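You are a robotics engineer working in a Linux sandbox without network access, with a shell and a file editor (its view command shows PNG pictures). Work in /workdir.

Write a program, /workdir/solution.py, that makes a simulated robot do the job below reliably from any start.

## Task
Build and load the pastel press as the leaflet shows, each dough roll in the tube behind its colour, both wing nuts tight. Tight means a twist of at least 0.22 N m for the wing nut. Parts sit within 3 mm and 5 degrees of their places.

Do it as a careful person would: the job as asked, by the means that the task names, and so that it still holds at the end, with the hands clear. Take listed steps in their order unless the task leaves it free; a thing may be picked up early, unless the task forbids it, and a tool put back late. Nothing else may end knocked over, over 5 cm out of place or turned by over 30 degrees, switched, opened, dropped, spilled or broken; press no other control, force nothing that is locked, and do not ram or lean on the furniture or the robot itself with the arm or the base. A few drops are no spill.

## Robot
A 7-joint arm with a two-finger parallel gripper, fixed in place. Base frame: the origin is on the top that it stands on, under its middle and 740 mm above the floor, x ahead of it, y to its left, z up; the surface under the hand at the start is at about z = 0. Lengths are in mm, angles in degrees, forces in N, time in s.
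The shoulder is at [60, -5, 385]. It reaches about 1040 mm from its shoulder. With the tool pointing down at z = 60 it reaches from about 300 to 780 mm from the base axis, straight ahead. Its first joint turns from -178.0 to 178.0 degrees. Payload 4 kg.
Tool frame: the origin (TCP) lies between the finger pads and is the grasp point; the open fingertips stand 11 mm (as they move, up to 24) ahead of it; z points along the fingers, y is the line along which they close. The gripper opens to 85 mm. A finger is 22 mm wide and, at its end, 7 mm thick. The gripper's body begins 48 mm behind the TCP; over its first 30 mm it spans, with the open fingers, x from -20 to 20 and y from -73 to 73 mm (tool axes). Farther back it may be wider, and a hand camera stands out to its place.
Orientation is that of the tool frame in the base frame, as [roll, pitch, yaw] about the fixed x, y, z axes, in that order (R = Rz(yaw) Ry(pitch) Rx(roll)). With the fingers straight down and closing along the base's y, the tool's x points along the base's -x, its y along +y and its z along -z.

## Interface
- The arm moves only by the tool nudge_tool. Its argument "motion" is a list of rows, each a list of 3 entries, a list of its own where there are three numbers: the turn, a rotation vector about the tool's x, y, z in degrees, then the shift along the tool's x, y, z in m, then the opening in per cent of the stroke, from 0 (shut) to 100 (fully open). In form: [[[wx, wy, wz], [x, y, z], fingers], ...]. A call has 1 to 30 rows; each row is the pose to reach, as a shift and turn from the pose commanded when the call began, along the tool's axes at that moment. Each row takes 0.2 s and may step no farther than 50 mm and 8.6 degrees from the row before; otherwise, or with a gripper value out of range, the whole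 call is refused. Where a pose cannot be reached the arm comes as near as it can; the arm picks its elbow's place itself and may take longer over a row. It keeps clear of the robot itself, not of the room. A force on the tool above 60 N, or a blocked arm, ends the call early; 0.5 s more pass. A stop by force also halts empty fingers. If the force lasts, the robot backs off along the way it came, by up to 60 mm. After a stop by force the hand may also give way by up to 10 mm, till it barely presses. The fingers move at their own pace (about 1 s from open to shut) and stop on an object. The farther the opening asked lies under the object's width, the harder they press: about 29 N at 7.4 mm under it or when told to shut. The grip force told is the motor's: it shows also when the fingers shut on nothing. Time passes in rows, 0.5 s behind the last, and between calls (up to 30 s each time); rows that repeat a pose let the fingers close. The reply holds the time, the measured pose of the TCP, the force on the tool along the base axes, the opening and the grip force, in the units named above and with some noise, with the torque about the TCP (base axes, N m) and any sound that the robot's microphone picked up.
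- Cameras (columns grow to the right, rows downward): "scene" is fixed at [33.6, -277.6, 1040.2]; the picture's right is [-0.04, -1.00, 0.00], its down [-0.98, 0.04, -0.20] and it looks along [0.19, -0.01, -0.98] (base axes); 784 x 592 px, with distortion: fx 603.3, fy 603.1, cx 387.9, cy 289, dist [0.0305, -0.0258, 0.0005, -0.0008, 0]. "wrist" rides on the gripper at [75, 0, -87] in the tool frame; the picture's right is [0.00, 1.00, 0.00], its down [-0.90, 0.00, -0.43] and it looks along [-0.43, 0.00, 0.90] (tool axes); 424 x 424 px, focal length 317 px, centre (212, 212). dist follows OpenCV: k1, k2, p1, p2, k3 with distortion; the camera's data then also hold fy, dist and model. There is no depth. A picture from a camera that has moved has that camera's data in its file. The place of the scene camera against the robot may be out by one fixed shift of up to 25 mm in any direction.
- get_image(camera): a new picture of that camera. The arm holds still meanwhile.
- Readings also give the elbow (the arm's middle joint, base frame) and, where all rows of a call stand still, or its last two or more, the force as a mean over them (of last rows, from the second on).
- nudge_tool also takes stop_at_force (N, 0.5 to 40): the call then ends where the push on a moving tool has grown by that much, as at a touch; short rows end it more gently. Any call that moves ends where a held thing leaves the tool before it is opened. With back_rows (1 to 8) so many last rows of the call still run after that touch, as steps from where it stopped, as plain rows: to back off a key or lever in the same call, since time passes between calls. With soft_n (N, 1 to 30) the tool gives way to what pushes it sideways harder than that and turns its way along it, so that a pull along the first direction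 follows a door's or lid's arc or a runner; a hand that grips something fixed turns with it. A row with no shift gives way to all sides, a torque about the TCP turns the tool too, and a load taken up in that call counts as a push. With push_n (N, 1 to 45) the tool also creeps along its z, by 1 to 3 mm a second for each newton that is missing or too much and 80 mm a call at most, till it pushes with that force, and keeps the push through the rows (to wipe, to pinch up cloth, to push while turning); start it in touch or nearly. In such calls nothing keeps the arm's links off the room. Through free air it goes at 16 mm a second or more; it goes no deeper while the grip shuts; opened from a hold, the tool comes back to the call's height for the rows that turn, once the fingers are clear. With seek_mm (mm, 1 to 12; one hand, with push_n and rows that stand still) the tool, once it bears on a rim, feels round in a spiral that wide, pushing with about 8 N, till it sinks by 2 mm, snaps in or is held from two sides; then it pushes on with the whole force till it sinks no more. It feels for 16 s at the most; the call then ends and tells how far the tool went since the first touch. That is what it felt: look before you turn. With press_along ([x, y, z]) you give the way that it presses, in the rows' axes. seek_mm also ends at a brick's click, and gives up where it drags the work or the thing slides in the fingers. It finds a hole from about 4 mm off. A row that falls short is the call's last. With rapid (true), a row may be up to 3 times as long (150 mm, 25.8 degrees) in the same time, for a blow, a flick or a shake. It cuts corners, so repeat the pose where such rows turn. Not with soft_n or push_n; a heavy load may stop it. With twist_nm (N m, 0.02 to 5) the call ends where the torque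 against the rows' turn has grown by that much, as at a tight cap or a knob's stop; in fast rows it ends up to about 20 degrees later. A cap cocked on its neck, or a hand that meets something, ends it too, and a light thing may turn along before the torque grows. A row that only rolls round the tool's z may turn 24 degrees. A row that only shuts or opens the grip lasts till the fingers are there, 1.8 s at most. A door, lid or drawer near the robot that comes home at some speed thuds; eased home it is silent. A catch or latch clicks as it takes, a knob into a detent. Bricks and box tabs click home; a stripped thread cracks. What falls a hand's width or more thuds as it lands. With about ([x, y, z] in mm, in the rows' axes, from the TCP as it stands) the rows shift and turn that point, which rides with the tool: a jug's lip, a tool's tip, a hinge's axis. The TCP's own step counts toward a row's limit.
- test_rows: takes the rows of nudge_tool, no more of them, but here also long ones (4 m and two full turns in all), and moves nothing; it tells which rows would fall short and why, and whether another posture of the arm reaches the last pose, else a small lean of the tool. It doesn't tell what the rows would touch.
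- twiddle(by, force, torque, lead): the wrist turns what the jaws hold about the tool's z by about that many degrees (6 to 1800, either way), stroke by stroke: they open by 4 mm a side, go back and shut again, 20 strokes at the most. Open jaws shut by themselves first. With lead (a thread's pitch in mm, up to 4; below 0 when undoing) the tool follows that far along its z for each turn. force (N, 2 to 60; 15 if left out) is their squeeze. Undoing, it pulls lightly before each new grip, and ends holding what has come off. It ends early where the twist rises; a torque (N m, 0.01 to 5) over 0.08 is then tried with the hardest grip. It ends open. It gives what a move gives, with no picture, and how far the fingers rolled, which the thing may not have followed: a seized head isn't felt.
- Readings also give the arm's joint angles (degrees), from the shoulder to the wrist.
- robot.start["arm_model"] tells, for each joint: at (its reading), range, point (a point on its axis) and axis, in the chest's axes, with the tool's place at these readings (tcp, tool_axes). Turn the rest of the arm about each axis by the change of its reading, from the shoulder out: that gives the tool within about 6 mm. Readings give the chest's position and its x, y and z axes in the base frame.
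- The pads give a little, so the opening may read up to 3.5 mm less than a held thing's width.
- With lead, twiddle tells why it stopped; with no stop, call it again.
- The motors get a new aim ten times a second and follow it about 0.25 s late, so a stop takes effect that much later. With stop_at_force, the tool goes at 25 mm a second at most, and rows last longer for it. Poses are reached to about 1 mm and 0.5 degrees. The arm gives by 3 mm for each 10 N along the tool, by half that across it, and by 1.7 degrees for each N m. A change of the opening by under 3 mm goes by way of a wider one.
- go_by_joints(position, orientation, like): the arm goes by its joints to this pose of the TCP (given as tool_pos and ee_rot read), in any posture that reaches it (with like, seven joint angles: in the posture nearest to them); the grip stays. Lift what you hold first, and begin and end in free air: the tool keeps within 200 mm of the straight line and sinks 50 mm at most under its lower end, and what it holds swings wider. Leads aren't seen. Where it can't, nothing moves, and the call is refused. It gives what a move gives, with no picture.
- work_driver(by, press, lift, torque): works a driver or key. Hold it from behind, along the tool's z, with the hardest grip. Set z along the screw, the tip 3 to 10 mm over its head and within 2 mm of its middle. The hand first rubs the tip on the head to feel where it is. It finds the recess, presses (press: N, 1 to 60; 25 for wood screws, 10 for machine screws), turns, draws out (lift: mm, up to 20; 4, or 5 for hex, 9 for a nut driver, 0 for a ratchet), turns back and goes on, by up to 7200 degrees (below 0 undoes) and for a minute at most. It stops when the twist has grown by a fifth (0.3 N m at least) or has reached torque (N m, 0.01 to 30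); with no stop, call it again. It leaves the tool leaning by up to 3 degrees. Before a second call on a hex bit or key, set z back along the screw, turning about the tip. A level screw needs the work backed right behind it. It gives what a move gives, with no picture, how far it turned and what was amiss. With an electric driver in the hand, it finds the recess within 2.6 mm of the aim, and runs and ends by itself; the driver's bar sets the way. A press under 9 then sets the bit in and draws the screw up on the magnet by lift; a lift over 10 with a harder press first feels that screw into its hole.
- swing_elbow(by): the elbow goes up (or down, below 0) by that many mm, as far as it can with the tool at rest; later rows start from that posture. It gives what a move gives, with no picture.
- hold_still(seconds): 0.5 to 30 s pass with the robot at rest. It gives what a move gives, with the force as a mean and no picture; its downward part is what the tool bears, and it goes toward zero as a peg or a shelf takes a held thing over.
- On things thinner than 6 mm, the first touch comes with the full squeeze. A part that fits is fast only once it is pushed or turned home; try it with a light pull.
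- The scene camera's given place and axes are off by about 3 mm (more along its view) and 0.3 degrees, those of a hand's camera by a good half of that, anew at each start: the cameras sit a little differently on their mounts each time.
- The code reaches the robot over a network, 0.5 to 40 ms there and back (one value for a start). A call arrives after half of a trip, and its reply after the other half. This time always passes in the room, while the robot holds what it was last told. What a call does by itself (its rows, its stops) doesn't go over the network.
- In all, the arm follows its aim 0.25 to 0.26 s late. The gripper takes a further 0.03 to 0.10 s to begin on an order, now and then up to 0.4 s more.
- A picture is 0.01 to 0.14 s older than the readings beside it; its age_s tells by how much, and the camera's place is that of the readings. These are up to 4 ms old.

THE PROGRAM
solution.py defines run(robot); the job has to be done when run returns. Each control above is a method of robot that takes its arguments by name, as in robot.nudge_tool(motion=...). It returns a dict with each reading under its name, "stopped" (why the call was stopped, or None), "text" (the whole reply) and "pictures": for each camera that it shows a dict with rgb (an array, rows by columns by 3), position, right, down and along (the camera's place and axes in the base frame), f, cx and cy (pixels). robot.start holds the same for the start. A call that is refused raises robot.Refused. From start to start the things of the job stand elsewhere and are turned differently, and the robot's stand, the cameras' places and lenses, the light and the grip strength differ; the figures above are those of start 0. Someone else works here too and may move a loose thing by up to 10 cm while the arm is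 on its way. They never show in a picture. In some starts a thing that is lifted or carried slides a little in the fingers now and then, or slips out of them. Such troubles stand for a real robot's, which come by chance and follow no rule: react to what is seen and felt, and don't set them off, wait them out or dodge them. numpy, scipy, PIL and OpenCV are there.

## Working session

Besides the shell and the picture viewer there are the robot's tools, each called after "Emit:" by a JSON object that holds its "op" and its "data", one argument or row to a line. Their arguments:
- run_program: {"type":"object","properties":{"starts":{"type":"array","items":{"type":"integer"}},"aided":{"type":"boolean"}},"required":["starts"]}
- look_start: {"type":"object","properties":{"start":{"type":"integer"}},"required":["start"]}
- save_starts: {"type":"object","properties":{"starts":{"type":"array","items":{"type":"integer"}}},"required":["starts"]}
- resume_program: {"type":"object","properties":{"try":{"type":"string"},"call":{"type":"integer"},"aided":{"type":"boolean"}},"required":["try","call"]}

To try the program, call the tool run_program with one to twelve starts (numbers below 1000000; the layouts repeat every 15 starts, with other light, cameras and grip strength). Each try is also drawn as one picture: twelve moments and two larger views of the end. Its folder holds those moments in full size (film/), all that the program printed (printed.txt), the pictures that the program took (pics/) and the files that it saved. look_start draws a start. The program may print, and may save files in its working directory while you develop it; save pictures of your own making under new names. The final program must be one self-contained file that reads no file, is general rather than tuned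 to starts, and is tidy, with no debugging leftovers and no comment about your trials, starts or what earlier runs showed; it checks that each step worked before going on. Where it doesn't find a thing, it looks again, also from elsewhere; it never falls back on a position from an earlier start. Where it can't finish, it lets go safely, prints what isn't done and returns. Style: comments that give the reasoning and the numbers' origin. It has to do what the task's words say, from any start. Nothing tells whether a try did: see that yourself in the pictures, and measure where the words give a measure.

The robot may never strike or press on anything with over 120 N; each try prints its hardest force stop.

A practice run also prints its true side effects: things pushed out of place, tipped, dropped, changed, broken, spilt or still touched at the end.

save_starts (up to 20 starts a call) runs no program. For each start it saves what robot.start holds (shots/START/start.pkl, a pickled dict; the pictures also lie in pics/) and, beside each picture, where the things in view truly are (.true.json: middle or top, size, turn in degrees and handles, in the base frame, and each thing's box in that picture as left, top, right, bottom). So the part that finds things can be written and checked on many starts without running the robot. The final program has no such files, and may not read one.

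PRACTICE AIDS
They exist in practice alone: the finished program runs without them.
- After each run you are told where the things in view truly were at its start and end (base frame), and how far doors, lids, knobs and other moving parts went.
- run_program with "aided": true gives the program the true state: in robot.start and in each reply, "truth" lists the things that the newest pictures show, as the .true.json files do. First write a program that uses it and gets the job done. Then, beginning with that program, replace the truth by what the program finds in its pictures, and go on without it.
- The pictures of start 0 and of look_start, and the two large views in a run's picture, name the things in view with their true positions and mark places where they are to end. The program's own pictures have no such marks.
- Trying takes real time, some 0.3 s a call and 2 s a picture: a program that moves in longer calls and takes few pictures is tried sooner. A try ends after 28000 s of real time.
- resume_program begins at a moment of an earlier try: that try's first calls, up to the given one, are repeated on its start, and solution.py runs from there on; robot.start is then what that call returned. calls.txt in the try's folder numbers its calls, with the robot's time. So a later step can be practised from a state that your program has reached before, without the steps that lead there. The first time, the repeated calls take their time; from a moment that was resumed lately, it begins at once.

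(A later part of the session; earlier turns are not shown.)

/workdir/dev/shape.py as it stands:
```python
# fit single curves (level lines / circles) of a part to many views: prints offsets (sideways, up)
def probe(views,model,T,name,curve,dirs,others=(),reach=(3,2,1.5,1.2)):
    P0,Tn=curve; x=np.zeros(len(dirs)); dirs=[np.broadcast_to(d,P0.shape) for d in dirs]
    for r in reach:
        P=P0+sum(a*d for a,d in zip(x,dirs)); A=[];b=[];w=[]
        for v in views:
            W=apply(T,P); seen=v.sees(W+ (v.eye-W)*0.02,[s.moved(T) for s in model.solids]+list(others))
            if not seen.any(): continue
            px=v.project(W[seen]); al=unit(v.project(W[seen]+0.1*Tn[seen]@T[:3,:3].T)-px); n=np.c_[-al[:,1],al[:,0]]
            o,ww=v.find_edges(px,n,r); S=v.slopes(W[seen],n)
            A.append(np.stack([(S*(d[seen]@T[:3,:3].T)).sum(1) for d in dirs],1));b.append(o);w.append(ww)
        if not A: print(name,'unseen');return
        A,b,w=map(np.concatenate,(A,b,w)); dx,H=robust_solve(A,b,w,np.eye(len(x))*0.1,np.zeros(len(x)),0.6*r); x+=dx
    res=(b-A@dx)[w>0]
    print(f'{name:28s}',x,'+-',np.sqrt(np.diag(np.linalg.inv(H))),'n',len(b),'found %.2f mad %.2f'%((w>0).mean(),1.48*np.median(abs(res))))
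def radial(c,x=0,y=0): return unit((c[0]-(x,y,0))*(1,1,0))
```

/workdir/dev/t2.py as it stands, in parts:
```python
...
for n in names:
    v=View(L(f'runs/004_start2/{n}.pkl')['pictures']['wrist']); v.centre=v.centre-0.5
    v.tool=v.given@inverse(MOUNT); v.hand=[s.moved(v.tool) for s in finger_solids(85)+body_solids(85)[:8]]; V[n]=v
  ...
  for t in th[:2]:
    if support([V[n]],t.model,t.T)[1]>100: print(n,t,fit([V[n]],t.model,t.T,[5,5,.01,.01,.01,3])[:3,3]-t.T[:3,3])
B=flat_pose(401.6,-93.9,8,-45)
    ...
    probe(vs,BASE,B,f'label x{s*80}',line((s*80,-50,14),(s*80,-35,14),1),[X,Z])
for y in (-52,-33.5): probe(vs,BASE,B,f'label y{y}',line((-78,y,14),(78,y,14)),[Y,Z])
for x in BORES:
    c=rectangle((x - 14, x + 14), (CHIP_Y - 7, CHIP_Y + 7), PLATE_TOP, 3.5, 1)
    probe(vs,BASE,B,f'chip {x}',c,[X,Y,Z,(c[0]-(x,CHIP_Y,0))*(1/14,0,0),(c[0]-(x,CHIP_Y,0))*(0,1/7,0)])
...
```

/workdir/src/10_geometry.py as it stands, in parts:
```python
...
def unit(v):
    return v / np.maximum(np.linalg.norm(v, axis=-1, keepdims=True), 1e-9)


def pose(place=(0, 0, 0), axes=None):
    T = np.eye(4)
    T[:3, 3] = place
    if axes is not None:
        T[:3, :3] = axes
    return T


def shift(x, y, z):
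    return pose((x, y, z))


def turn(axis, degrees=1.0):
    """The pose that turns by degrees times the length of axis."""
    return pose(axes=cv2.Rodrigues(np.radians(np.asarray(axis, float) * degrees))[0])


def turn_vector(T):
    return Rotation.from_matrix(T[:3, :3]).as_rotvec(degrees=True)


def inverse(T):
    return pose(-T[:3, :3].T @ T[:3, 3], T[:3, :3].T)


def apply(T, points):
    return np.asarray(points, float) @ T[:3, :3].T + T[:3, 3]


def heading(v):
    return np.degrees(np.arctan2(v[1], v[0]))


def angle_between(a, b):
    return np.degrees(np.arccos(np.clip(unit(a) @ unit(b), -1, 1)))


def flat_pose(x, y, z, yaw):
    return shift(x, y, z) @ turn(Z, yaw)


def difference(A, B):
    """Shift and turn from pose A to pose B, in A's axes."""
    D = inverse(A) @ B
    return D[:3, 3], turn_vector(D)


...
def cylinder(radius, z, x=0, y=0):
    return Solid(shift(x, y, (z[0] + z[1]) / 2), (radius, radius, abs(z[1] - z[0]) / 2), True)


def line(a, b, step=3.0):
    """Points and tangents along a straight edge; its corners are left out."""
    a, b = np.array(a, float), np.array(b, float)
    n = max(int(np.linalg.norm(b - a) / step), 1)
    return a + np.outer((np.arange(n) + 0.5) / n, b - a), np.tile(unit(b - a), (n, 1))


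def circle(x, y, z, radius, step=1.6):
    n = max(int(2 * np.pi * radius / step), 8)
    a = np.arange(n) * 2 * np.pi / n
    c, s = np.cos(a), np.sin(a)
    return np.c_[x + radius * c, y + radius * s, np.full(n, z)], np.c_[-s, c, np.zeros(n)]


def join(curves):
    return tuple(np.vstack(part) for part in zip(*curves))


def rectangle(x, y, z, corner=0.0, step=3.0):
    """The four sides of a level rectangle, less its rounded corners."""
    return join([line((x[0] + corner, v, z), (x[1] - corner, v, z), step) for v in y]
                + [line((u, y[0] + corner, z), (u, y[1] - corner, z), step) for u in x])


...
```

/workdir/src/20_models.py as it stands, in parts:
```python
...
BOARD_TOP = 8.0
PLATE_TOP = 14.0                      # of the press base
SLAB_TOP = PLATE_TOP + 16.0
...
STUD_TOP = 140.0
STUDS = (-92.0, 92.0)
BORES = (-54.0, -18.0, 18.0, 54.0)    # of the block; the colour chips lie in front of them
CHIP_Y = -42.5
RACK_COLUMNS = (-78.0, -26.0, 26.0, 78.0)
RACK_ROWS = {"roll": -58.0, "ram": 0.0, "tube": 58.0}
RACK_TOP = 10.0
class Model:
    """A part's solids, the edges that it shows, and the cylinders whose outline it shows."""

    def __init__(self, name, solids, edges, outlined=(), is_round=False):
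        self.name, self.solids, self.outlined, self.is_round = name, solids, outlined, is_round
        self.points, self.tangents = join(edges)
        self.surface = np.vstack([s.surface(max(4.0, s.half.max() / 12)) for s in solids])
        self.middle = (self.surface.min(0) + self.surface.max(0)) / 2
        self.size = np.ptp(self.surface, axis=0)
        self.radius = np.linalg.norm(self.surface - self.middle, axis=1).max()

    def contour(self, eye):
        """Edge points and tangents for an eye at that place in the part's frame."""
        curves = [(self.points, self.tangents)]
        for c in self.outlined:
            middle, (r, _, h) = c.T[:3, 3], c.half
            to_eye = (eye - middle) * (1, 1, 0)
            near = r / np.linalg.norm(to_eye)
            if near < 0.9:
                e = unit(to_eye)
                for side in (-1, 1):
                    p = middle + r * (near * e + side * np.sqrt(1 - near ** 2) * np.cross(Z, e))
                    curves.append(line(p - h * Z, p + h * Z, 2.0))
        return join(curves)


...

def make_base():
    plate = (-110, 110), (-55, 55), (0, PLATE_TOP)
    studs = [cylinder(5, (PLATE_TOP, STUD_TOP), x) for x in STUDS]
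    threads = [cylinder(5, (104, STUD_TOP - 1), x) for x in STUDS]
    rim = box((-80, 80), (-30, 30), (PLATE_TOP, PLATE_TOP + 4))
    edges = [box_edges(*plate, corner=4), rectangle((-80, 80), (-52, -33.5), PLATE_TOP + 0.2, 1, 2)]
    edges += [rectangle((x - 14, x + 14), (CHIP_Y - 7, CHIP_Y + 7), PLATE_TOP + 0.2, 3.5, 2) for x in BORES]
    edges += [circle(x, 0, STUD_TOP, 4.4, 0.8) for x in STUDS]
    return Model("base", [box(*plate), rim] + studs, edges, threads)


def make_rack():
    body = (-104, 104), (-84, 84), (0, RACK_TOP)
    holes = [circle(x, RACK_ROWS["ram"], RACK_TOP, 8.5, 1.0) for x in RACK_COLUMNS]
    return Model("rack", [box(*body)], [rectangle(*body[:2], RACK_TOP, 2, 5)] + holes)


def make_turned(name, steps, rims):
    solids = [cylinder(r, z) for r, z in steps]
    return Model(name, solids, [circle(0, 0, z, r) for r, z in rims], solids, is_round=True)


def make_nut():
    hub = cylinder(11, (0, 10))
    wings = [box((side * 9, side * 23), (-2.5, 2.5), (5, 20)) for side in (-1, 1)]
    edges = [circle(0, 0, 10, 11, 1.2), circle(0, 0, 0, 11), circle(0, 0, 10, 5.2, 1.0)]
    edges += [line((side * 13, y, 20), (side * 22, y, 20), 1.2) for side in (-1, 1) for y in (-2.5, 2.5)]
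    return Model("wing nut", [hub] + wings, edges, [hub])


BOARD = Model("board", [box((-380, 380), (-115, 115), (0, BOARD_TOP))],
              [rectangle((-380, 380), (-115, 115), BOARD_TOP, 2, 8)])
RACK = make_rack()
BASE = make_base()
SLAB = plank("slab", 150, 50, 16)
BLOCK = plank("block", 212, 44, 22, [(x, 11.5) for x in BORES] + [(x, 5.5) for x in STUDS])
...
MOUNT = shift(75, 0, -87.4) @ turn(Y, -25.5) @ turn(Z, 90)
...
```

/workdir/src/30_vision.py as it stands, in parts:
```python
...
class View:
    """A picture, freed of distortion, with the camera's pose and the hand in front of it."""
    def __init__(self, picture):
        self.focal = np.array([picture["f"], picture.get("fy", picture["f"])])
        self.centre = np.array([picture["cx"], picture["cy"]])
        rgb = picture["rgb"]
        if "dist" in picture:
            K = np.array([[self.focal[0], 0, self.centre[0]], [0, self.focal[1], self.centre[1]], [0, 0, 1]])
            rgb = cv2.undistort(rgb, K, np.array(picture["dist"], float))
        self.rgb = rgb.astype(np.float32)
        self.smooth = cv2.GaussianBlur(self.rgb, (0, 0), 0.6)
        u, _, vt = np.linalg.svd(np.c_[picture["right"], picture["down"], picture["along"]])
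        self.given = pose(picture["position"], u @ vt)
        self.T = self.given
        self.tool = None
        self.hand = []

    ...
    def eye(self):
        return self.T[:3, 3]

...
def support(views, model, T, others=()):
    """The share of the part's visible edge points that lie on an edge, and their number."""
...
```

```bash
cd /workdir; python3 - <<'EOF'
import re
s=open('src/20_models.py').read()
s=s.replace("PLATE_TOP = 14.0 ","PLATE_TOP = 18.0 ")
s=s.replace('''    def __init__(self, name, solids, edges, outlined=(), is_round=False):
        self.name, self.solids, self.outlined, self.is_round = name, solids, outlined, is_round
''','''    def __init__(self, name, solids, edges, outlined=(), rounded=(), is_round=False):
        self.name, self.solids, self.outlined, self.is_round = name, solids, outlined, is_round
        # A rounded edge shows only where the side under it faces away: (curve, outward normals).
        self.rounded = rounded
''')
s=s.replace('''        curves = [(self.points, self.tangents)]
''','''        curves = [(self.points, self.tangents)]
        for (points, tangents), outward in self.rounded:
            far = ((eye - points) * outward).sum(1) < 0
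            curves.append((points[far], tangents[far]))
''')
a=s.index('def make_base');b=s.index('BOARD = Model')
s=s[:a]+'''def make_base():
    # The plate's edges are rounded: its outline runs 4 mm over its foot and 2 mm under its top.
    plate = (-110, 110), (-55, 55), (4, PLATE_TOP - 2)
    studs = [cylinder(5, (PLATE_TOP, STUD_TOP - 1), x) for x in STUDS]
    threads = [cylinder(5, (104, STUD_TOP - 1), x) for x in STUDS]
    rim = box((-80, 80), (-30, 30), (PLATE_TOP - 2, PLATE_TOP + 4))
    label = PLATE_TOP + 0.3
    edges = [rectangle(*plate[:2], 4, corner=4), rectangle((-80.3, 80.3), (-53, -34), label, 1, 2)]
    edges += [rectangle((x - 14, x + 14), (CHIP_Y - 7, CHIP_Y + 7), label, 3.5, 2) for x in BORES]
    edges += [circle(x, 0, STUD_TOP, 4.0, 0.8) for x in STUDS]
    rounded = [(line((-106, 55 * s, 16), (106, 55 * s, 16)), s * Y) for s in (-1, 1)]
    rounded += [(line((110 * s, -51, 16), (110 * s, 51, 16)), s * X) for s in (-1, 1)]
    return Model("base", [box(*plate), rim] + studs, edges, threads, rounded)


def make_rack():
    body = (-105, 105), (-85, 85), (0, RACK_TOP)
    holes = [circle(x, RACK_ROWS["ram"], RACK_TOP, 8.5, 1.0) for x in RACK_COLUMNS]
    return Model("rack", [box(*body)], [rectangle(*body[:2], RACK_TOP, 2, 5)] + holes)


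def make_turned(name, steps, rims):
    solids = [cylinder(r, z) for r, z in steps]
    return Model(name, solids, [circle(0, 0, z, r) for r, z in rims], solids, is_round=True)


def make_nut():
    hub = cylinder(11, (0, NUT_HEIGHT))
    wings = [box((side * 9, side * 23), (-2.5, 2.5), (5, 20)) for side in (-1, 1)]
    edges = [circle(0, 0, NUT_HEIGHT, 11, 1.2), circle(0, 0, 0, 11), circle(0, 0, NUT_HEIGHT, 5, 1.0)]
    edges += [line((side * 13, y, 20), (side * 22, y, 20), 1.2) for side in (-1, 1) for y in (-2.5, 2.5)]
    return Model("wing nut", [hub] + wings, edges, [hub])


'''+s[b:]
s=s.replace("CHIP_Y = -42.5","CHIP_Y = -43.5\nNUT_HEIGHT = 12.0")
open('src/20_models.py','w').write(s)
s=open('src/30_vision.py').read()
s=s.replace('''np.array([picture["cx"], picture["cy"]])
''','''np.array([picture["cx"], picture["cy"]]) - 0.5    # counted from a pixel's middle
''')
open('src/30_vision.py','w').write(s)
s=open('dev/t2.py').read().replace('; v.centre=v.centre-0.5','').replace('(0,14)','(4,16)').replace(',14),',',18.3),').replace('-35,14)','-35,18.3)').replace('(-52,-33.5)','(-53,-34)').replace('PLATE_TOP, 3.5','18.3, 3.5').replace('140,4.4','140,4')
s=s[:s.index('Rk=')].replace("if support([V","if 0 and support([V")
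open('dev/t3.py','w').write(s)
EOF
python3 dev/t3.py | tail -18
cat > src/40_kinematics.py <<'EOF'
# ---------------------------------------------------------------------------
# The arm's geometry, for judging poses and ways before they are tried.
# ---------------------------------------------------------------------------

class Kinematics:
    """The arm with its elbow straight up (third joint at 0), which has a closed-form solution."""

    def __init__(self, model, chest):
        self.range = np.array(model["range"], float)
        points, axes = np.array(model["point"]) + chest, unit(np.array(model["axis"]))
        tool = pose(np.array(model["tcp"]) + chest, np.array(model["tool_axes"]).T)
        # Turn every joint back to 0, where the arm stands straight up.
        T, upright = np.eye(4), []
        for point, axis, reading in zip(points, axes, model["at"]):
            upright.append(apply(T, point))
            T = T @ pose(point) @ turn(axis, -reading) @ pose(-point)
        tool = T @ tool
        self.shoulder = np.array([*upright[0][:2], upright[1][2]])
        self.upper_arm = upright[3][2] - upright[1][2]
        self.forearm = upright[5][2] - upright[3][2]
        self.hand = tool[2, 3] - upright[5][2]
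        self.sideways = upright[5][1] - upright[0][1]
        self.flange = turn(Z, heading(tool[:3, 0]))

    def wrist(self, T):
        return apply(T, (0, 0, -self.hand))

    def joints(self, T):
        """Joint angles for a tool pose, or None where the arm is too short or too long for it."""
        w = self.wrist(T) - self.shoulder
        out = np.sqrt(max(w[0] ** 2 + w[1] ** 2 - self.sideways ** 2, 1.0))
        a, b = self.upper_arm, self.forearm
        cosine = (out ** 2 + w[2] ** 2 - a * a - b * b) / (2 * a * b)
        if abs(cosine) >= 1:
            return None
        elbow = np.arccos(cosine)
        pitch = np.arctan2(out, w[2]) - np.arctan2(b * np.sin(elbow), a + b * cosine)
        q1, q2, q4 = heading(w) - heading((out, self.sideways)), np.degrees(pitch), np.degrees(elbow)
        R = turn(Y, -q2 - q4) @ turn(Z, -q1) @ T @ self.flange.T
        return np.array([q1, q2, 0, q4, -heading(R[:2, 2]), angle_between(R[:3, 2], Z),
                         -heading((-R[2, 0], R[2, 1]))])

    def tool(self, q):
        T = pose(self.shoulder) @ turn(Z, q[0]) @ turn(Y, q[1]) @ shift(0, self.sideways, self.upper_arm)
        T = T @ turn(Y, q[3]) @ shift(0, 0, self.forearm) @ turn(Z, -q[4]) @ turn(Y, q[5])
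        return T @ turn(Z, -q[6]) @ shift(0, 0, self.hand) @ self.flange

    def slack(self, T):
        """Degrees left to the nearest joint limit or to a straight elbow or wrist; below 0 if none."""
        q = self.joints(T)
        if q is None:
            return -90.0
        # Near full stretch 20 degrees of the elbow are only 11 mm; a folded one gives 5 mm a degree.
        return min(150 - abs(q[0]), q[3] - 20, 3 * (self.range[3, 1] - 2 - q[3]), 110 - abs(q[4]),
                   q[5] - 12, self.range[5, 1] - 6 - q[5], self.range[6, 1] - 8 - abs(q[6]))


EOF
cat > dev/log.py <<'EOF'


# ---- development only ----
import pickle as _pickle, time as _time
np.set_printoptions(precision=2,suppress=True,linewidth=200)
class _Log:
    def __init__(s,r):
        s._r=r; s.start=r.start; s.Refused=r.Refused; s.n=0; s.f=open('log.pkl','wb'); s.txt=open('log.txt','w')
        s._put('start',{},r.start)
    def _put(s,name,kw,rep):
        _pickle.dump((s.n,name,kw,rep),s.f); s.f.flush()
        k={a:b for a,b in kw.items() if a!='motion'}
        if 'motion' in kw: k['rows']=len(kw['motion']); m=kw['motion'][-1]; k['last']=[np.round(m[0],1).tolist(),np.round(np.array(m[1])*1000,2).tolist(),round(m[2],1)]
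        t=' | '.join(l for l in rep['text'].split('\n') if not l.startswith(('chest','elbow','joints allow')))
        print(s.n,name,k,'=>',t,file=s.txt,flush=True)
    def __getattr__(s,name):
        f=getattr(s._r,name)
        def g(**kw):
            try: rep=f(**kw)
            except s.Refused as e:
                print(s.n,name,'REFUSED',e,file=s.txt,flush=True); s.n+=1; raise
            s.n+=1; s._put(name,kw,rep); return rep
        return g
_run=run
def run(robot):
    _run(_Log(robot))
EOF
cat > dev/exp1.py <<'EOF'
def measured(r): return pose(r['tool_pos'],Rotation.from_euler('xyz',r['ee_rot'],degrees=True).as_matrix())
def run(robot):
    k=Kinematics(robot.start['arm_model'],robot.start['chest position'])
    print(vars(k))
    st={'r':robot.start}
    def rows(Ts,g=100,**kw):
        T0=measured(st['r'])
        m=[[list(w),list(d/1000),g] for d,w in (difference(T0,T) for T in Ts)]
        st['r']=r=robot.nudge_tool(motion=m,**kw); return r
    def err(T): return np.r_[measured(st['r'])[:3,3]-T[:3,3],difference(T,measured(st['r']))[1]]
    def cam():
        v=View(robot.get_image(camera='wrist')['pictures']['wrist']); M=inverse(measured(st['r']))@v.given; return M[:3,3],turn_vector(inverse(MOUNT)@M)
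    T=flat_pose(400,0,250,30)@turn(X,180); q=k.joints(T); print(q,k.tool(q))
    st['r']=robot.go_by_joints(position=list(T[:3,3]),orientation=list(Rotation.from_matrix(T[:3,:3]).as_euler('xyz',degrees=True)),like=list(q))
    print(st['r']['joint angles'],err(T),cam())
    for (x,y,z,yaw,tl) in ((450,-200,230,100,0),(650,-250,200,-120,15),(330,100,230,-100,-20),(400,0,230,170,0),(300,-200,200,-40,0)):
        q0=k.joints(T); T=flat_pose(x,y,z,yaw)@turn(X,180)@turn(Y,tl); q1=k.joints(T)
        n=int(np.abs(q1-q0).sum()/7)+1; P=[k.tool(q0+(q1-q0)*i/n) for i in range(1,n+1)]
        for i in range(0,n,20): rows(P[i:i+20])
        print('plan',q1,'got',st['r']['joint angles'],st['r']['stopped']); print('  ',err(T),cam())
        for i in range(3): rows([T]); print('  fix',err(T))
        st['r']=robot.hold_still(seconds=2); print('  wait',err(T),cam())
        for d in ((.3,0,0),(-.3,0,0),(0,.5,0),(0,0,-10),(0,0,-10),(0,0,20)):
            T=pose(d)@T; rows([T]); print('  step',d,err(T))
EOF
cat > dev/build.sh <<'EOF'
#!/bin/bash
# build.sh [extra dev files]: solution.py from src, with the logger when extras are given
cd /workdir; cat src/[0-9]*.py "$@" > solution.py; python3 -m py_compile solution.py
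EOF
chmod +x dev/build.sh; dev/build.sh dev/exp1.py dev/log.py
```

```text
plate y-55 z4                [ 0.17 -0.23] +- [0.06 0.16] n 226 found 1.00 mad 0.30
plate x-110 z4               [ 0.36 -0.03] +- [0.12 0.27] n 120 found 1.00 mad 0.14
plate y-55 z16               [0.4  0.89] +- [0.04 0.08] n 404 found 0.90 mad 0.33
plate x-110 z16              [0.8  1.39] +- [0.06 0.17] n 201 found 1.00 mad 0.65
stud -1                      [ 0.08 -0.31  0.69 -0.04] +- [0.05 0.04 0.14 0.02] n 150 found 0.99 mad 0.29
label x-80                   [-0.21  0.1 ] +- [0.06 0.17] n 105 found 1.00 mad 0.21
plate y55 z4                 [0.18 3.56] +- [0.13 0.68] n 61 found 1.00 mad 0.09
plate x110 z4                [-0.83 -1.17] +- [0.45 0.76] n 62 found 1.00 mad 0.05
plate y55 z16                [-0.2   0.02] +- [0.06 0.12] n 541 found 0.92 mad 0.27
plate x110 z16               [-0.04  0.11] +- [0.05 0.11] n 228 found 1.00 mad 0.32
stud 1                       [ 0.31 -0.15  0.21 -0.05] +- [0.05 0.06 0.07 0.04] n 200 found 0.98 mad 0.15
label x80                    [ 0.37 -0.03] +- [0.06 0.13] n 119 found 1.00 mad 0.13
label y-53                   [1.74 1.66] +- [0.04 0.11] n 343 found 1.00 mad 0.44
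label y-34                   [1.17 1.71] +- [0.04 0.14] n 346 found 1.00 mad 0.48
chip -54.0                   [0.02 0.16 0.07 0.31 1.06] +- [0.07 0.04 0.09 0.07 0.04] n 375 found 1.00 mad 0.27
chip -18.0                   [0.26 0.04 0.12 0.07 0.94] +- [0.07 0.03 0.08 0.07 0.03] n 386 found 0.99 mad 0.22
chip 18.0                    [ 0.37  0.2  -0.11  0.15  0.98] +- [0.07 0.05 0.12 0.07 0.04] n 336 found 1.00 mad 0.20
chip 54.0                    [-0.3  -0.14 -0.11 -0.22  0.63] +- [0.08 0.05 0.11 0.08 0.04] n 358 found 0.99 mad 0.23
```

Emit:
{"op": "run_program", "data": {
  "starts": [2],
  "aided": true
}}

```text
start 2: the program ran to its end; ended at 100 s after 75 calls; force stops 0; side effects: none; picture: runs/006_start2/film.png
truly, at the start (base frame, mm): pastel press base middle [401.0, -94.0, 78.0], turned -45.0 degrees; plaster slab middle [199.0, 58.0, 16.0], turned -45.0 degrees; mould block middle [252.0, 118.0, 19.0], turned -45.0 degrees; pressure bar middle [279.0, 232.0, 16.0], turned 132.0 degrees; mould tube middle [585.0, -161.0, 36.0], turned -45.0 degrees; yellow dough roll middle [576.0, -316.0, 27.0], turned -45.0 degrees; ram middle [299.0, -259.0, 20.0], turned 112.0 degrees; mould tube middle [622.0, -197.0, 36.0], turned -45.0 degrees; blue dough roll middle [503.0, -243.0, 27.0], turned -45.0 degrees; ram middle [504.0, -42.0, 28.0], turned -77.0 degrees; mould tube middle [658.0, -234.0, 36.0], turned -45.0 degrees; brown dough roll middle [613.0, -353.0, 27.0], turned -45.0 degrees; ram middle [266.0, -186.0, 20.0], turned 82.0 degrees; mould tube middle [695.0, -271.0, 36.0], turned -45.0 degrees; white dough roll middle [540.0, -279.0, 27.0], turned -45.0 degrees; ram middle [555.0, -136.0, 28.0], turned -150.0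 degrees
truly, at the end (base frame, mm): pastel press base middle [401.0, -94.0, 78.0], turned -45.0 degrees; plaster slab middle [199.0, 58.0, 16.0], turned -45.0 degrees; mould block middle [252.0, 118.0, 19.0], turned -45.0 degrees; pressure bar middle [279.0, 232.0, 16.0], turned 132.0 degrees; mould tube middle [585.0, -161.0, 36.0], turned -45.0 degrees; yellow dough roll middle [576.0, -316.0, 27.0], turned -45.0 degrees; ram middle [299.0, -259.0, 20.0], turned 112.0 degrees; mould tube middle [622.0, -197.0, 36.0], turned -45.0 degrees; blue dough roll middle [503.0, -243.0, 27.0], turned -45.0 degrees; ram middle [504.0, -42.0, 28.0], turned -77.0 degrees; mould tube middle [658.0, -234.0, 36.0], turned -45.0 degrees; brown dough roll middle [613.0, -353.0, 27.0], turned -45.0 degrees; ram middle [266.0, -186.0, 20.0], turned 82.0 degrees; mould tube middle [695.0, -271.0, 36.0], turned -45.0 degrees; white dough roll middle [540.0, -279.0, 27.0], turned -45.0 degrees; ram middle [555.0, -136.0, 28.0], turned -150.0 degrees
.07  0.1  -0.1 ]
  step (0, 0.5, 0) [-0.2 -0.1  0.1  0.2 -0.3  0. ]
  step (0, 0, -10) [ 0.1  -0.1   0.3  -0.2   0.1   0.39]
  step (0, 0, -10) [-0.1   0.5  -0.4  -0.17  0.1  -0.1 ]
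  step (0, 0, 20) [ 0.1  -0.3   0.3   0.47  0.    0.1 ]
plan [ -1.22  13.3    0.   137.17 -38.98  32.51 -65.03] got [20.6, 13.9, 26.4, 137.7, -46.1, 37.9, -56.2] None
   [-0.3  -0.2   0.4  -0.36 -0.2   0.37] (array([ 74.69,  -0.25, -87.37]), array([-0.  , -0.02,  0.06]))
  fix [-0.5   0.    0.    0.23 -0.1   0.09]
  fix [ 0.3   0.3  -1.    0.06 -0.1  -0.38]
  fix [ 0.5  -0.4   0.4  -0.1   0.2   0.28]
  wait [ 0.4  -0.2   0.3  -0.1   0.2   0.28] (array([ 74.52,  -0.54, -87.52]), array([0.01, 0.01, 0.03]))
  step (0.3, 0, 0) [-0.1  -0.1   0.3   0.27 -0.1   0.19]
  step (-0.3, 0, 0) [ 0.3  -0.4  -0.5  -0.27  0.2  -0.19]
  step (0, 0.5, 0) [-0.2   0.1   0.1   0.06 -0.1  -0.38]
  step (0, 0, -10) [ 0.5   0.4  -0.4   0.23  0.    0.09]
  step (0, 0, -10) [-1.5   0.1   0.5  -0.2   0.2   0.28]
  step (0, 0, 20) [ 0.9  -0.2   0.2   0.17  0.    0.19]
plan [ -0.19  19.4    0.   121.01  -0.    39.59 170.18] got [-15.1, 20.7, -19.3, 120.7, 10.9, 39.8, 158.6] None
   [-0.1  0.4 -0.4  0.2 -0.3  0. ] (array([ 74.27,   0.23, -87.69]), array([-0.01,  0.01,  0.09]))
  fix [ 0.4 -0.6  0.   0.1  0.4  0.1]
  fix [-0.2  0.3  0.  -0.2 -0.   0.1]
  fix [ 0.   0.3  0.1  0.1 -0.3 -0.2]
  wait [-0.1  0.3 -0.1 -0.  -0.2 -0.2] (array([ 74.76,   0.43, -87.56]), array([-0.01, -0.04,  0.02]))
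  step (0.3, 0, 0) [-0.4  0.3 -0.1 -0.  -0.2 -0.2]
  step (-0.3, 0, 0) [ 0.4 -0.5  0.   0.3  0.2  0.3]
  step (0, 0.5, 0) [-0.3 -0.2  0.9 -0.3  0.1 -0.2]
  step (0, 0, -10) [ 0.7  0.  -0.4  0.  -0.2  0.3]
  step (0, 0, -10) [-1.1  0.5 -0.3  0.3  0.3 -0.2]
  step (0, 0, 20) [ 0.9 -0.3  0.7  0.1 -0.3 -0.2]
plan [-40.    20.79   0.   127.96   0.    31.25  -0.  ] got [-9.6, 23.8, 39.7, 128.7, -26.3, 35.7, 28.7] None
   [ 0.1 -0.7  1.2  0.1 -0.2  0.1] (array([ 75.44,  -0.4 , -87.46]), array([ 0.03, -0.01,  0.  ]))
  fix [-0.2  0.6 -0.3 -0.6 -0.  -0. ]
  fix [ 0.5 -0.8  0.6  0.3 -0.  -0.1]
  fix [-0.6  0.4 -0.8  0.3 -0.1  0. ]
  wait [-0.5  0.3 -0.7  0.3 -0.1 -0.1] (array([ 75.17,  -0.48, -87.43]), array([ 0.05, -0.1 ,  0.04]))
  step (0.3, 0, 0) [ 0.6  0.3  0.2 -0.3  0.2 -0.1]
  step (-0.3, 0, 0) [-0.3 -0.2 -0.1 -0.3  0.2  0. ]
  step (0, 0.5, 0) [ 0.   0.7 -0.1  0.3 -0.1  0. ]
  step (0, 0, -10) [-0.3 -0.8  0.3 -0.1 -0.3 -0.1]
  step (0, 0, -10) [ 0.   0.4 -0.5  0.2  0.4 -0. ]
  step (0, 0, 20) [-0.3 -1.1 -0.3  0.  -0.2  0. ]
```

```bash
cd /workdir; head -22 runs/006_start2/printed.txt; sed -n 4,9p runs/006_start2/log.txt | cut -c1-420
```

```text
{'range': array([[-175.,  175.],
       [-126.,  126.],
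       [-175.,  175.],
       [   2.,  145.],
       [-175.,  175.],
       [-117.,  117.],
       [-175.,  175.]]), 'shoulder': array([ 59.9,  -0.1, 384.9]), 'upper_arm': np.float64(420.763102132658), 'forearm': np.float64(314.3930883082289), 'hand': np.float64(309.50024219472743), 'sideways': np.float64(1.2154359172055025), 'flange': array([[-1., -0.,  0.,  0.],
       [ 0., -1.,  0.,  0.],
       [ 0.,  0.,  1.,  0.],
       [ 0.,  0.,  0.,  1.]])}
[ -0.19  17.04   0.   119.36   0.    43.6   30.18] [[  0.87   0.5   -0.   400.  ]
 [  0.5   -0.87  -0.     0.  ]
 [ -0.    -0.    -1.   250.  ]
 [  0.     0.     0.     1.  ]]
[-0.9, 17.0, -0.5, 119.3, 0.0, 43.6, 30.2] [ 0.5 -0.3  0.4  0.1  0.2  0.2] (array([ 75.73,  -0.06, -87.44]), array([ 0.  , -0.02,  0.  ]))
plan [-27.29  29.36   0.   103.07  -0.    47.57 127.29] got [-38.1, 30.5, -15.4, 102.7, 10.2, 48.0, 117.7] None
   [ 0.5  0.1 -0.3 -0.2  0.1  0.3] (array([ 75.1 ,   0.44, -87.37]), array([0.01, 0.04, 0.03]))
  fix [ 0.5  0.2  0.5  0.3 -0.1 -0.2]
  fix [-0.2  0.4  0.2 -0.2  0.1 -0.2]
  fix [ 0.3 -0.3 -0.6  0.1 -0.1  0.2]
  wait [ 0.1 -0.3 -0.8  0.1 -0.1  0.2] (array([ 75.06,   0.36, -87.53]), array([0.08, 0.03, 0.02]))
  step (0.3, 0, 0) [-0.1 -0.3  0.2  0.1 -0.1  0.2]
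3 nudge_tool {'rows': 20, 'last': [[0.0, -0.2, -61.1], [-41.46, 172.59, 16.4], 100]} => t: 13.8 | tool_pos: [450.0, -170.9, 233.3] | ee_rot: [-179.8, 0.1, 91.1] | contact_force: [0.3, -0.2, -1.0] | wrist_torque: [0.0, -0.01, -0.04] | grip_width: 85.4 | finger_force: 0.1 | joint angles: [-32.9, 28.7, -13.0, 104.7, 8.6, 47.7, 106.7]
4 nudge_tool {'rows': 3, 'last': [[-0.2, 0.1, -8.9], [-29.09, -0.55, 3.35], 100]} => t: 14.9 | tool_pos: [450.5, -199.9, 229.7] | ee_rot: [179.8, -0.1, 99.7] | contact_force: [-0.4, 1.2, 0.2] | wrist_torque: [-0.01, 0.02, 0.0] | grip_width: 85.4 | finger_force: 0.1 | joint angles: [-38.1, 30.5, -15.4, 102.7, 10.2, 48.0, 117.7]
5 get_image {'camera': 'wrist'} => taken
6 nudge_tool {'rows': 1, 'last': [[0.2, -0.1, -0.3], [-0.01, -0.51, -0.3], 100]} => t: 15.7 | tool_pos: [450.5, -199.8, 230.5] | ee_rot: [-179.7, 0.1, 100.2] | contact_force: [1.0, -0.6, -0.4] | wrist_torque: [-0.02, 0.03, -0.01] | grip_width: 85.4 | finger_force: 0.1 | joint angles: [-37.6, 30.6, -15.2, 102.3, 10.5, 48.6, 117.6]
7 nudge_tool {'rows': 1, 'last': [[-0.3, 0.1, 0.2], [-0.11, -0.52, 0.5], 100]} => t: 16.5 | tool_pos: [449.8, -199.6, 230.2] | ee_rot: [179.8, -0.1, 100.2] | contact_force: [0.1, -0.6, 0.1] | wrist_torque: [0.0, 0.03, -0.01] | grip_width: 85.4 | finger_force: 0.1 | joint angles: [-38.2, 30.4, -15.5, 102.9, 10.2, 48.0, 118.0]
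8 nudge_tool {'rows': 1, 'last': [[0.2, -0.1, 0.2], [-0.43, 0.13, 0.2], 100]} => t: 17.3 | tool_pos: [450.3, -200.3, 229.4] | ee_rot: [-179.9, 0.1, 99.8] | contact_force: [0.2, 0.9, -0.3] | wrist_torque: [0.0, -0.03, 0.01] | grip_width: 85.4 | finger_force: 0.1 | joint angles: [-37.7, 30.6, -15.1, 102.6, 10.4, 48.2, 117.4]
```

```bash
cd /workdir; cat > dev/exp1.py <<'EOF'
def measured(r): return pose(r['tool_pos'],Rotation.from_euler('xyz',r['ee_rot'],degrees=True).as_matrix())
def run(robot):
    k=Kinematics(robot.start['arm_model'],robot.start['chest position'])
    T=flat_pose(400,0,250,30)@turn(X,180); q=k.joints(T)
    st={'c':T}
    out=open('out.txt','w')
    def rows(tag,Ts,g=100,**kw):
        m=[[list(w),list(d/1000),g] for d,w in (difference(st['c'],T) for T in Ts)]
        st['r']=r=robot.nudge_tool(motion=m,**kw); st['c']=Ts[-1]
        print(tag,np.r_[measured(r)[:3,3]-Ts[-1][:3,3],difference(Ts[-1],measured(r))[1]].round(1),r['t'],file=out,flush=True)
    robot.go_by_joints(position=list(T[:3,3]),orientation=list(Rotation.from_matrix(T[:3,:3]).as_euler('xyz',degrees=True)),like=list(q))
    for i in range(3): rows('zero',[T])
    for i in range(2): rows('zero3',[T]*3)
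    for i in range(2): rows('grip',[T]*3,g=50+i*20)
    for s in (0.1,0.3,0.6,1.5):
        for i in range(5): T=shift(s,0,0)@T; rows(f'x{s}',[T],g=70)
    for i in range(5): T=shift(0,0,-5)@T; rows('z5',[T],g=70)
    for i in range(4): rows('z5x4',[shift(0,0,-2*j)@T for j in range(1,5)],g=70); T=st['c']
    for i in range(4): T=shift(0,0,-5)@T; rows('z5 hold',[T]*4,g=70)
    for i in range(4): T=shift(0,0,10)@T; rows('z10 stop',[T],g=70,stop_at_force=5)
    for i in range(4): T=shift(0,0,-10)@T; rows('z10 soft',[T],g=70,soft_n=3)
    for i in range(4): T=T@turn(Z,20); rows('roll',[T],g=70)
    for i in range(4): rows('push',[T]*2,g=70,push_n=3); T=st['c']
EOF
dev/build.sh dev/exp1.py dev/log.py
```

```text
(no output)
```

Emit:
{"op": "run_program", "data": {
  "starts": [2],
  "aided": true
}}

```text
start 2: the program ran to its end; ended at 58 s after 57 calls; force stops 0; side effects: none; picture: runs/007_start2/film.png
truly, at the start (base frame, mm): pastel press base middle [401.0, -94.0, 78.0], turned -45.0 degrees; plaster slab middle [199.0, 58.0, 16.0], turned -45.0 degrees; mould block middle [252.0, 118.0, 19.0], turned -45.0 degrees; pressure bar middle [279.0, 232.0, 16.0], turned 132.0 degrees; mould tube middle [585.0, -161.0, 36.0], turned -45.0 degrees; yellow dough roll middle [576.0, -316.0, 27.0], turned -45.0 degrees; ram middle [299.0, -259.0, 20.0], turned 112.0 degrees; mould tube middle [622.0, -197.0, 36.0], turned -45.0 degrees; blue dough roll middle [503.0, -243.0, 27.0], turned -45.0 degrees; ram middle [504.0, -42.0, 28.0], turned -77.0 degrees; mould tube middle [658.0, -234.0, 36.0], turned -45.0 degrees; brown dough roll middle [613.0, -353.0, 27.0], turned -45.0 degrees; ram middle [266.0, -186.0, 20.0], turned 82.0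 degrees; mould tube middle [695.0, -271.0, 36.0], turned -45.0 degrees; white dough roll middle [540.0, -279.0, 27.0], turned -45.0 degrees; ram middle [555.0, -136.0, 28.0], turned -150.0 degrees
truly, at the end (base frame, mm): pastel press base middle [401.0, -94.0, 78.0], turned -45.0 degrees; plaster slab middle [199.0, 58.0, 16.0], turned -45.0 degrees; mould block middle [252.0, 118.0, 19.0], turned -45.0 degrees; pressure bar middle [279.0, 232.0, 16.0], turned 132.0 degrees; mould tube middle [585.0, -161.0, 36.0], turned -45.0 degrees; yellow dough roll middle [576.0, -316.0, 27.0], turned -45.0 degrees; ram middle [299.0, -259.0, 20.0], turned 112.0 degrees; mould tube middle [622.0, -197.0, 36.0], turned -45.0 degrees; blue dough roll middle [503.0, -243.0, 27.0], turned -45.0 degrees; ram middle [504.0, -42.0, 28.0], turned -77.0 degrees; mould tube middle [658.0, -234.0, 36.0], turned -45.0 degrees; brown dough roll middle [613.0, -353.0, 27.0], turned -45.0 degrees; ram middle [266.0, -186.0, 20.0], turned 82.0 degrees; mould tube middle [695.0, -271.0, 36.0], turned -45.0 degrees; white dough roll middle [540.0, -279.0, 27.0], turned -45.0 degrees; ram middle [555.0, -136.0, 28.0], turned -150.0 degrees
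```

```bash
cd /workdir; cat runs/007_start2/out.txt; tail -2 runs/007_start2/log.txt
```

```text
zero [ 0.5 -0.4  0.3  0.1  0.1  0.2] 9.9
zero [ 0.5 -0.4  0.3  0.1  0.2  0.2] 10.7
zero [ 0.5 -0.4  0.4  0.1  0.2  0.2] 11.4
zero3 [ 0.5 -0.4  0.3  0.1  0.2  0.2] 12.5
zero3 [ 0.5 -0.4  0.3  0.1  0.2  0.2] 13.6
grip [ 0.5 -0.4  0.3  0.1  0.2  0.2] 15.3
grip [ 0.5 -0.4  0.3  0.1  0.2  0.2] 16.8
x0.1 [ 0.4 -0.4  0.3  0.1  0.2  0.2] 17.5
x0.1 [ 0.3 -0.4  0.3  0.1  0.2  0.2] 18.3
x0.1 [ 0.2 -0.4  0.3  0.1  0.2  0.2] 19.0
x0.1 [ 0.1 -0.4  0.3  0.1  0.2  0.2] 19.7
x0.1 [-0.  -0.4  0.3  0.1  0.2  0.2] 20.4
x0.3 [-0.3 -0.4  0.3  0.1  0.2  0.2] 21.1
x0.3 [0.4 0.2 0.4 0.1 0.2 0.2] 21.8
x0.3 [0.1 0.1 0.4 0.1 0.1 0.2] 22.5
x0.3 [ 1.  -0.4  0.5  0.1  0.1  0.2] 23.2
x0.3 [ 0.7 -0.4  0.5  0.1  0.1  0.2] 24.0
x0.6 [ 0.1 -0.4  0.5  0.1  0.2  0.2] 24.7
x0.6 [ 0.4  0.1 -0.9  0.1  0.1  0.2] 25.4
x0.6 [ 0.2 -0.9  0.2  0.1  0.2  0.2] 26.1
x0.6 [ 0.5 -0.4  0.1  0.1  0.1  0.2] 26.8
x0.6 [-0.1 -0.4  0.1  0.1  0.1  0.2] 27.6
x1.5 [ 0.6 -0.6  0.   0.1  0.1  0.2] 28.3
x1.5 [-0.   0.1  0.   0.1  0.1  0.2] 29.0
x1.5 [ 0.9 -0.7  0.2  0.1  0.2  0.2] 29.7
x1.5 [ 0.4 -0.2  0.1  0.1  0.2  0.2] 30.4
x1.5 [ 0.9 -0.8  0.   0.1  0.2  0.2] 31.1
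z5 [-0.1 -0.6 -0.5  0.1  0.1  0.2] 31.8
z5 [ 0.1 -0.5 -0.6  0.2  0.1  0.2] 32.5
z5 [ 0.5 -0.5 -0.4  0.1  0.2  0.2] 33.2
z5 [ 0.8 -0.5  0.1  0.1  0.2  0.2] 34.0
z5 [ 1.  -0.6  0.   0.1  0.1  0.2] 34.7
z5x4 [ 0.4 -0.5 -0.4  0.1  0.1  0.2] 36.0
z5x4 [ 0.4 -0.4 -0.4  0.1  0.1  0.2] 37.3
z5x4 [ 0.7 -0.8  0.4  0.1  0.1  0.2] 38.6
z5x4 [ 0.4 -0.5 -0.8  0.1  0.1  0.2] 39.9
z5 hold [ 0.7 -0.5 -0.3  0.1  0.1  0.2] 41.2
z5 hold [ 0.4 -0.4  0.1  0.1  0.1  0.2] 42.5
z5 hold [-0.1 -0.6  0.   0.1  0.2  0.2] 43.9
z5 hold [ 0.5 -0.7  0.2  0.1  0.1  0.2] 45.2
z10 stop [ 0.7 -0.9  0.4  0.1  0.2  0.2] 46.1
z10 stop [ 0.9 -0.4  0.4  0.1  0.2  0.2] 47.0
z10 stop [ 0.9 -0.7  0.3  0.1  0.2  0.2] 47.9
z10 stop [ 0.1 -1.1  0.   0.1  0.2  0.2] 48.8
z10 soft [ 0.5 -0.4 -0.5  0.1  0.1  0.2] 49.6
z10 soft [-0.5 -0.7 -0.5  0.2  0.1  0.2] 50.3
z10 soft [ 0.3 -0.4 -0.2  0.1  0.1  0.2] 51.0
z10 soft [ 0.7 -0.3 -0.4  0.1  0.1  0.2] 51.7
roll [ 1.  -1.   0.6  0.3  0.1  0.1] 52.5
roll [ 0.3 -0.3  0.1 -0.   0.2  0.3] 53.2
roll [ 0.4 -0.6  0.   0.1  0.   0.2] 53.9
roll [ 0.2 -0.3  0.1  0.1  0.   0.2] 54.6
push [ 0.2 -0.5 -2.2  0.1 -0.   0. ] 55.6
push [ 0.2 -0.7 -4.6  0.  -0.   0. ] 56.5
push [ 0.4 -0.5 -7.   0.  -0.   0. ] 57.4
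push [ 0.6 -0.4 -8.8  0.1 -0.   0. ] 58.3
56 nudge_tool {'push_n': 3, 'rows': 2, 'last': [[0.0, 0.0, 0.0], [0.0, 0.0, 0.0], 70]} => t: 57.4 | tool_pos: [412.9, -0.5, 166.0] | ee_rot: [-180.0, 0.0, -50.0] | contact_force: [-0.2, -0.2, -0.8] | mean force: [-0.09, 0.14, 0.06] | wrist_torque: [-0.03, 0.0, -0.02] | grip_width: 60.2 | finger_force: 0.1 | joint angles: [36.8, 37.8, 52.9, 124.1, -47.6, 41.4, -1.1]
57 nudge_tool {'push_n': 3, 'rows': 2, 'last': [[0.0, 0.0, 0.0], [0.0, 0.0, 0.0], 70]} => t: 58.3 | tool_pos: [413.1, -0.4, 164.2] | ee_rot: [-179.9, 0.0, -50.0] | contact_force: [-0.3, -0.1, -1.1] | mean force: [0.26, 0.08, 0.11] | wrist_torque: [0.05, 0.02, -0.01] | grip_width: 60.2 | finger_force: 0.0 | joint angles: [36.5, 38.0, 52.6, 124.2, -48.1, 41.2, -0.8]
```

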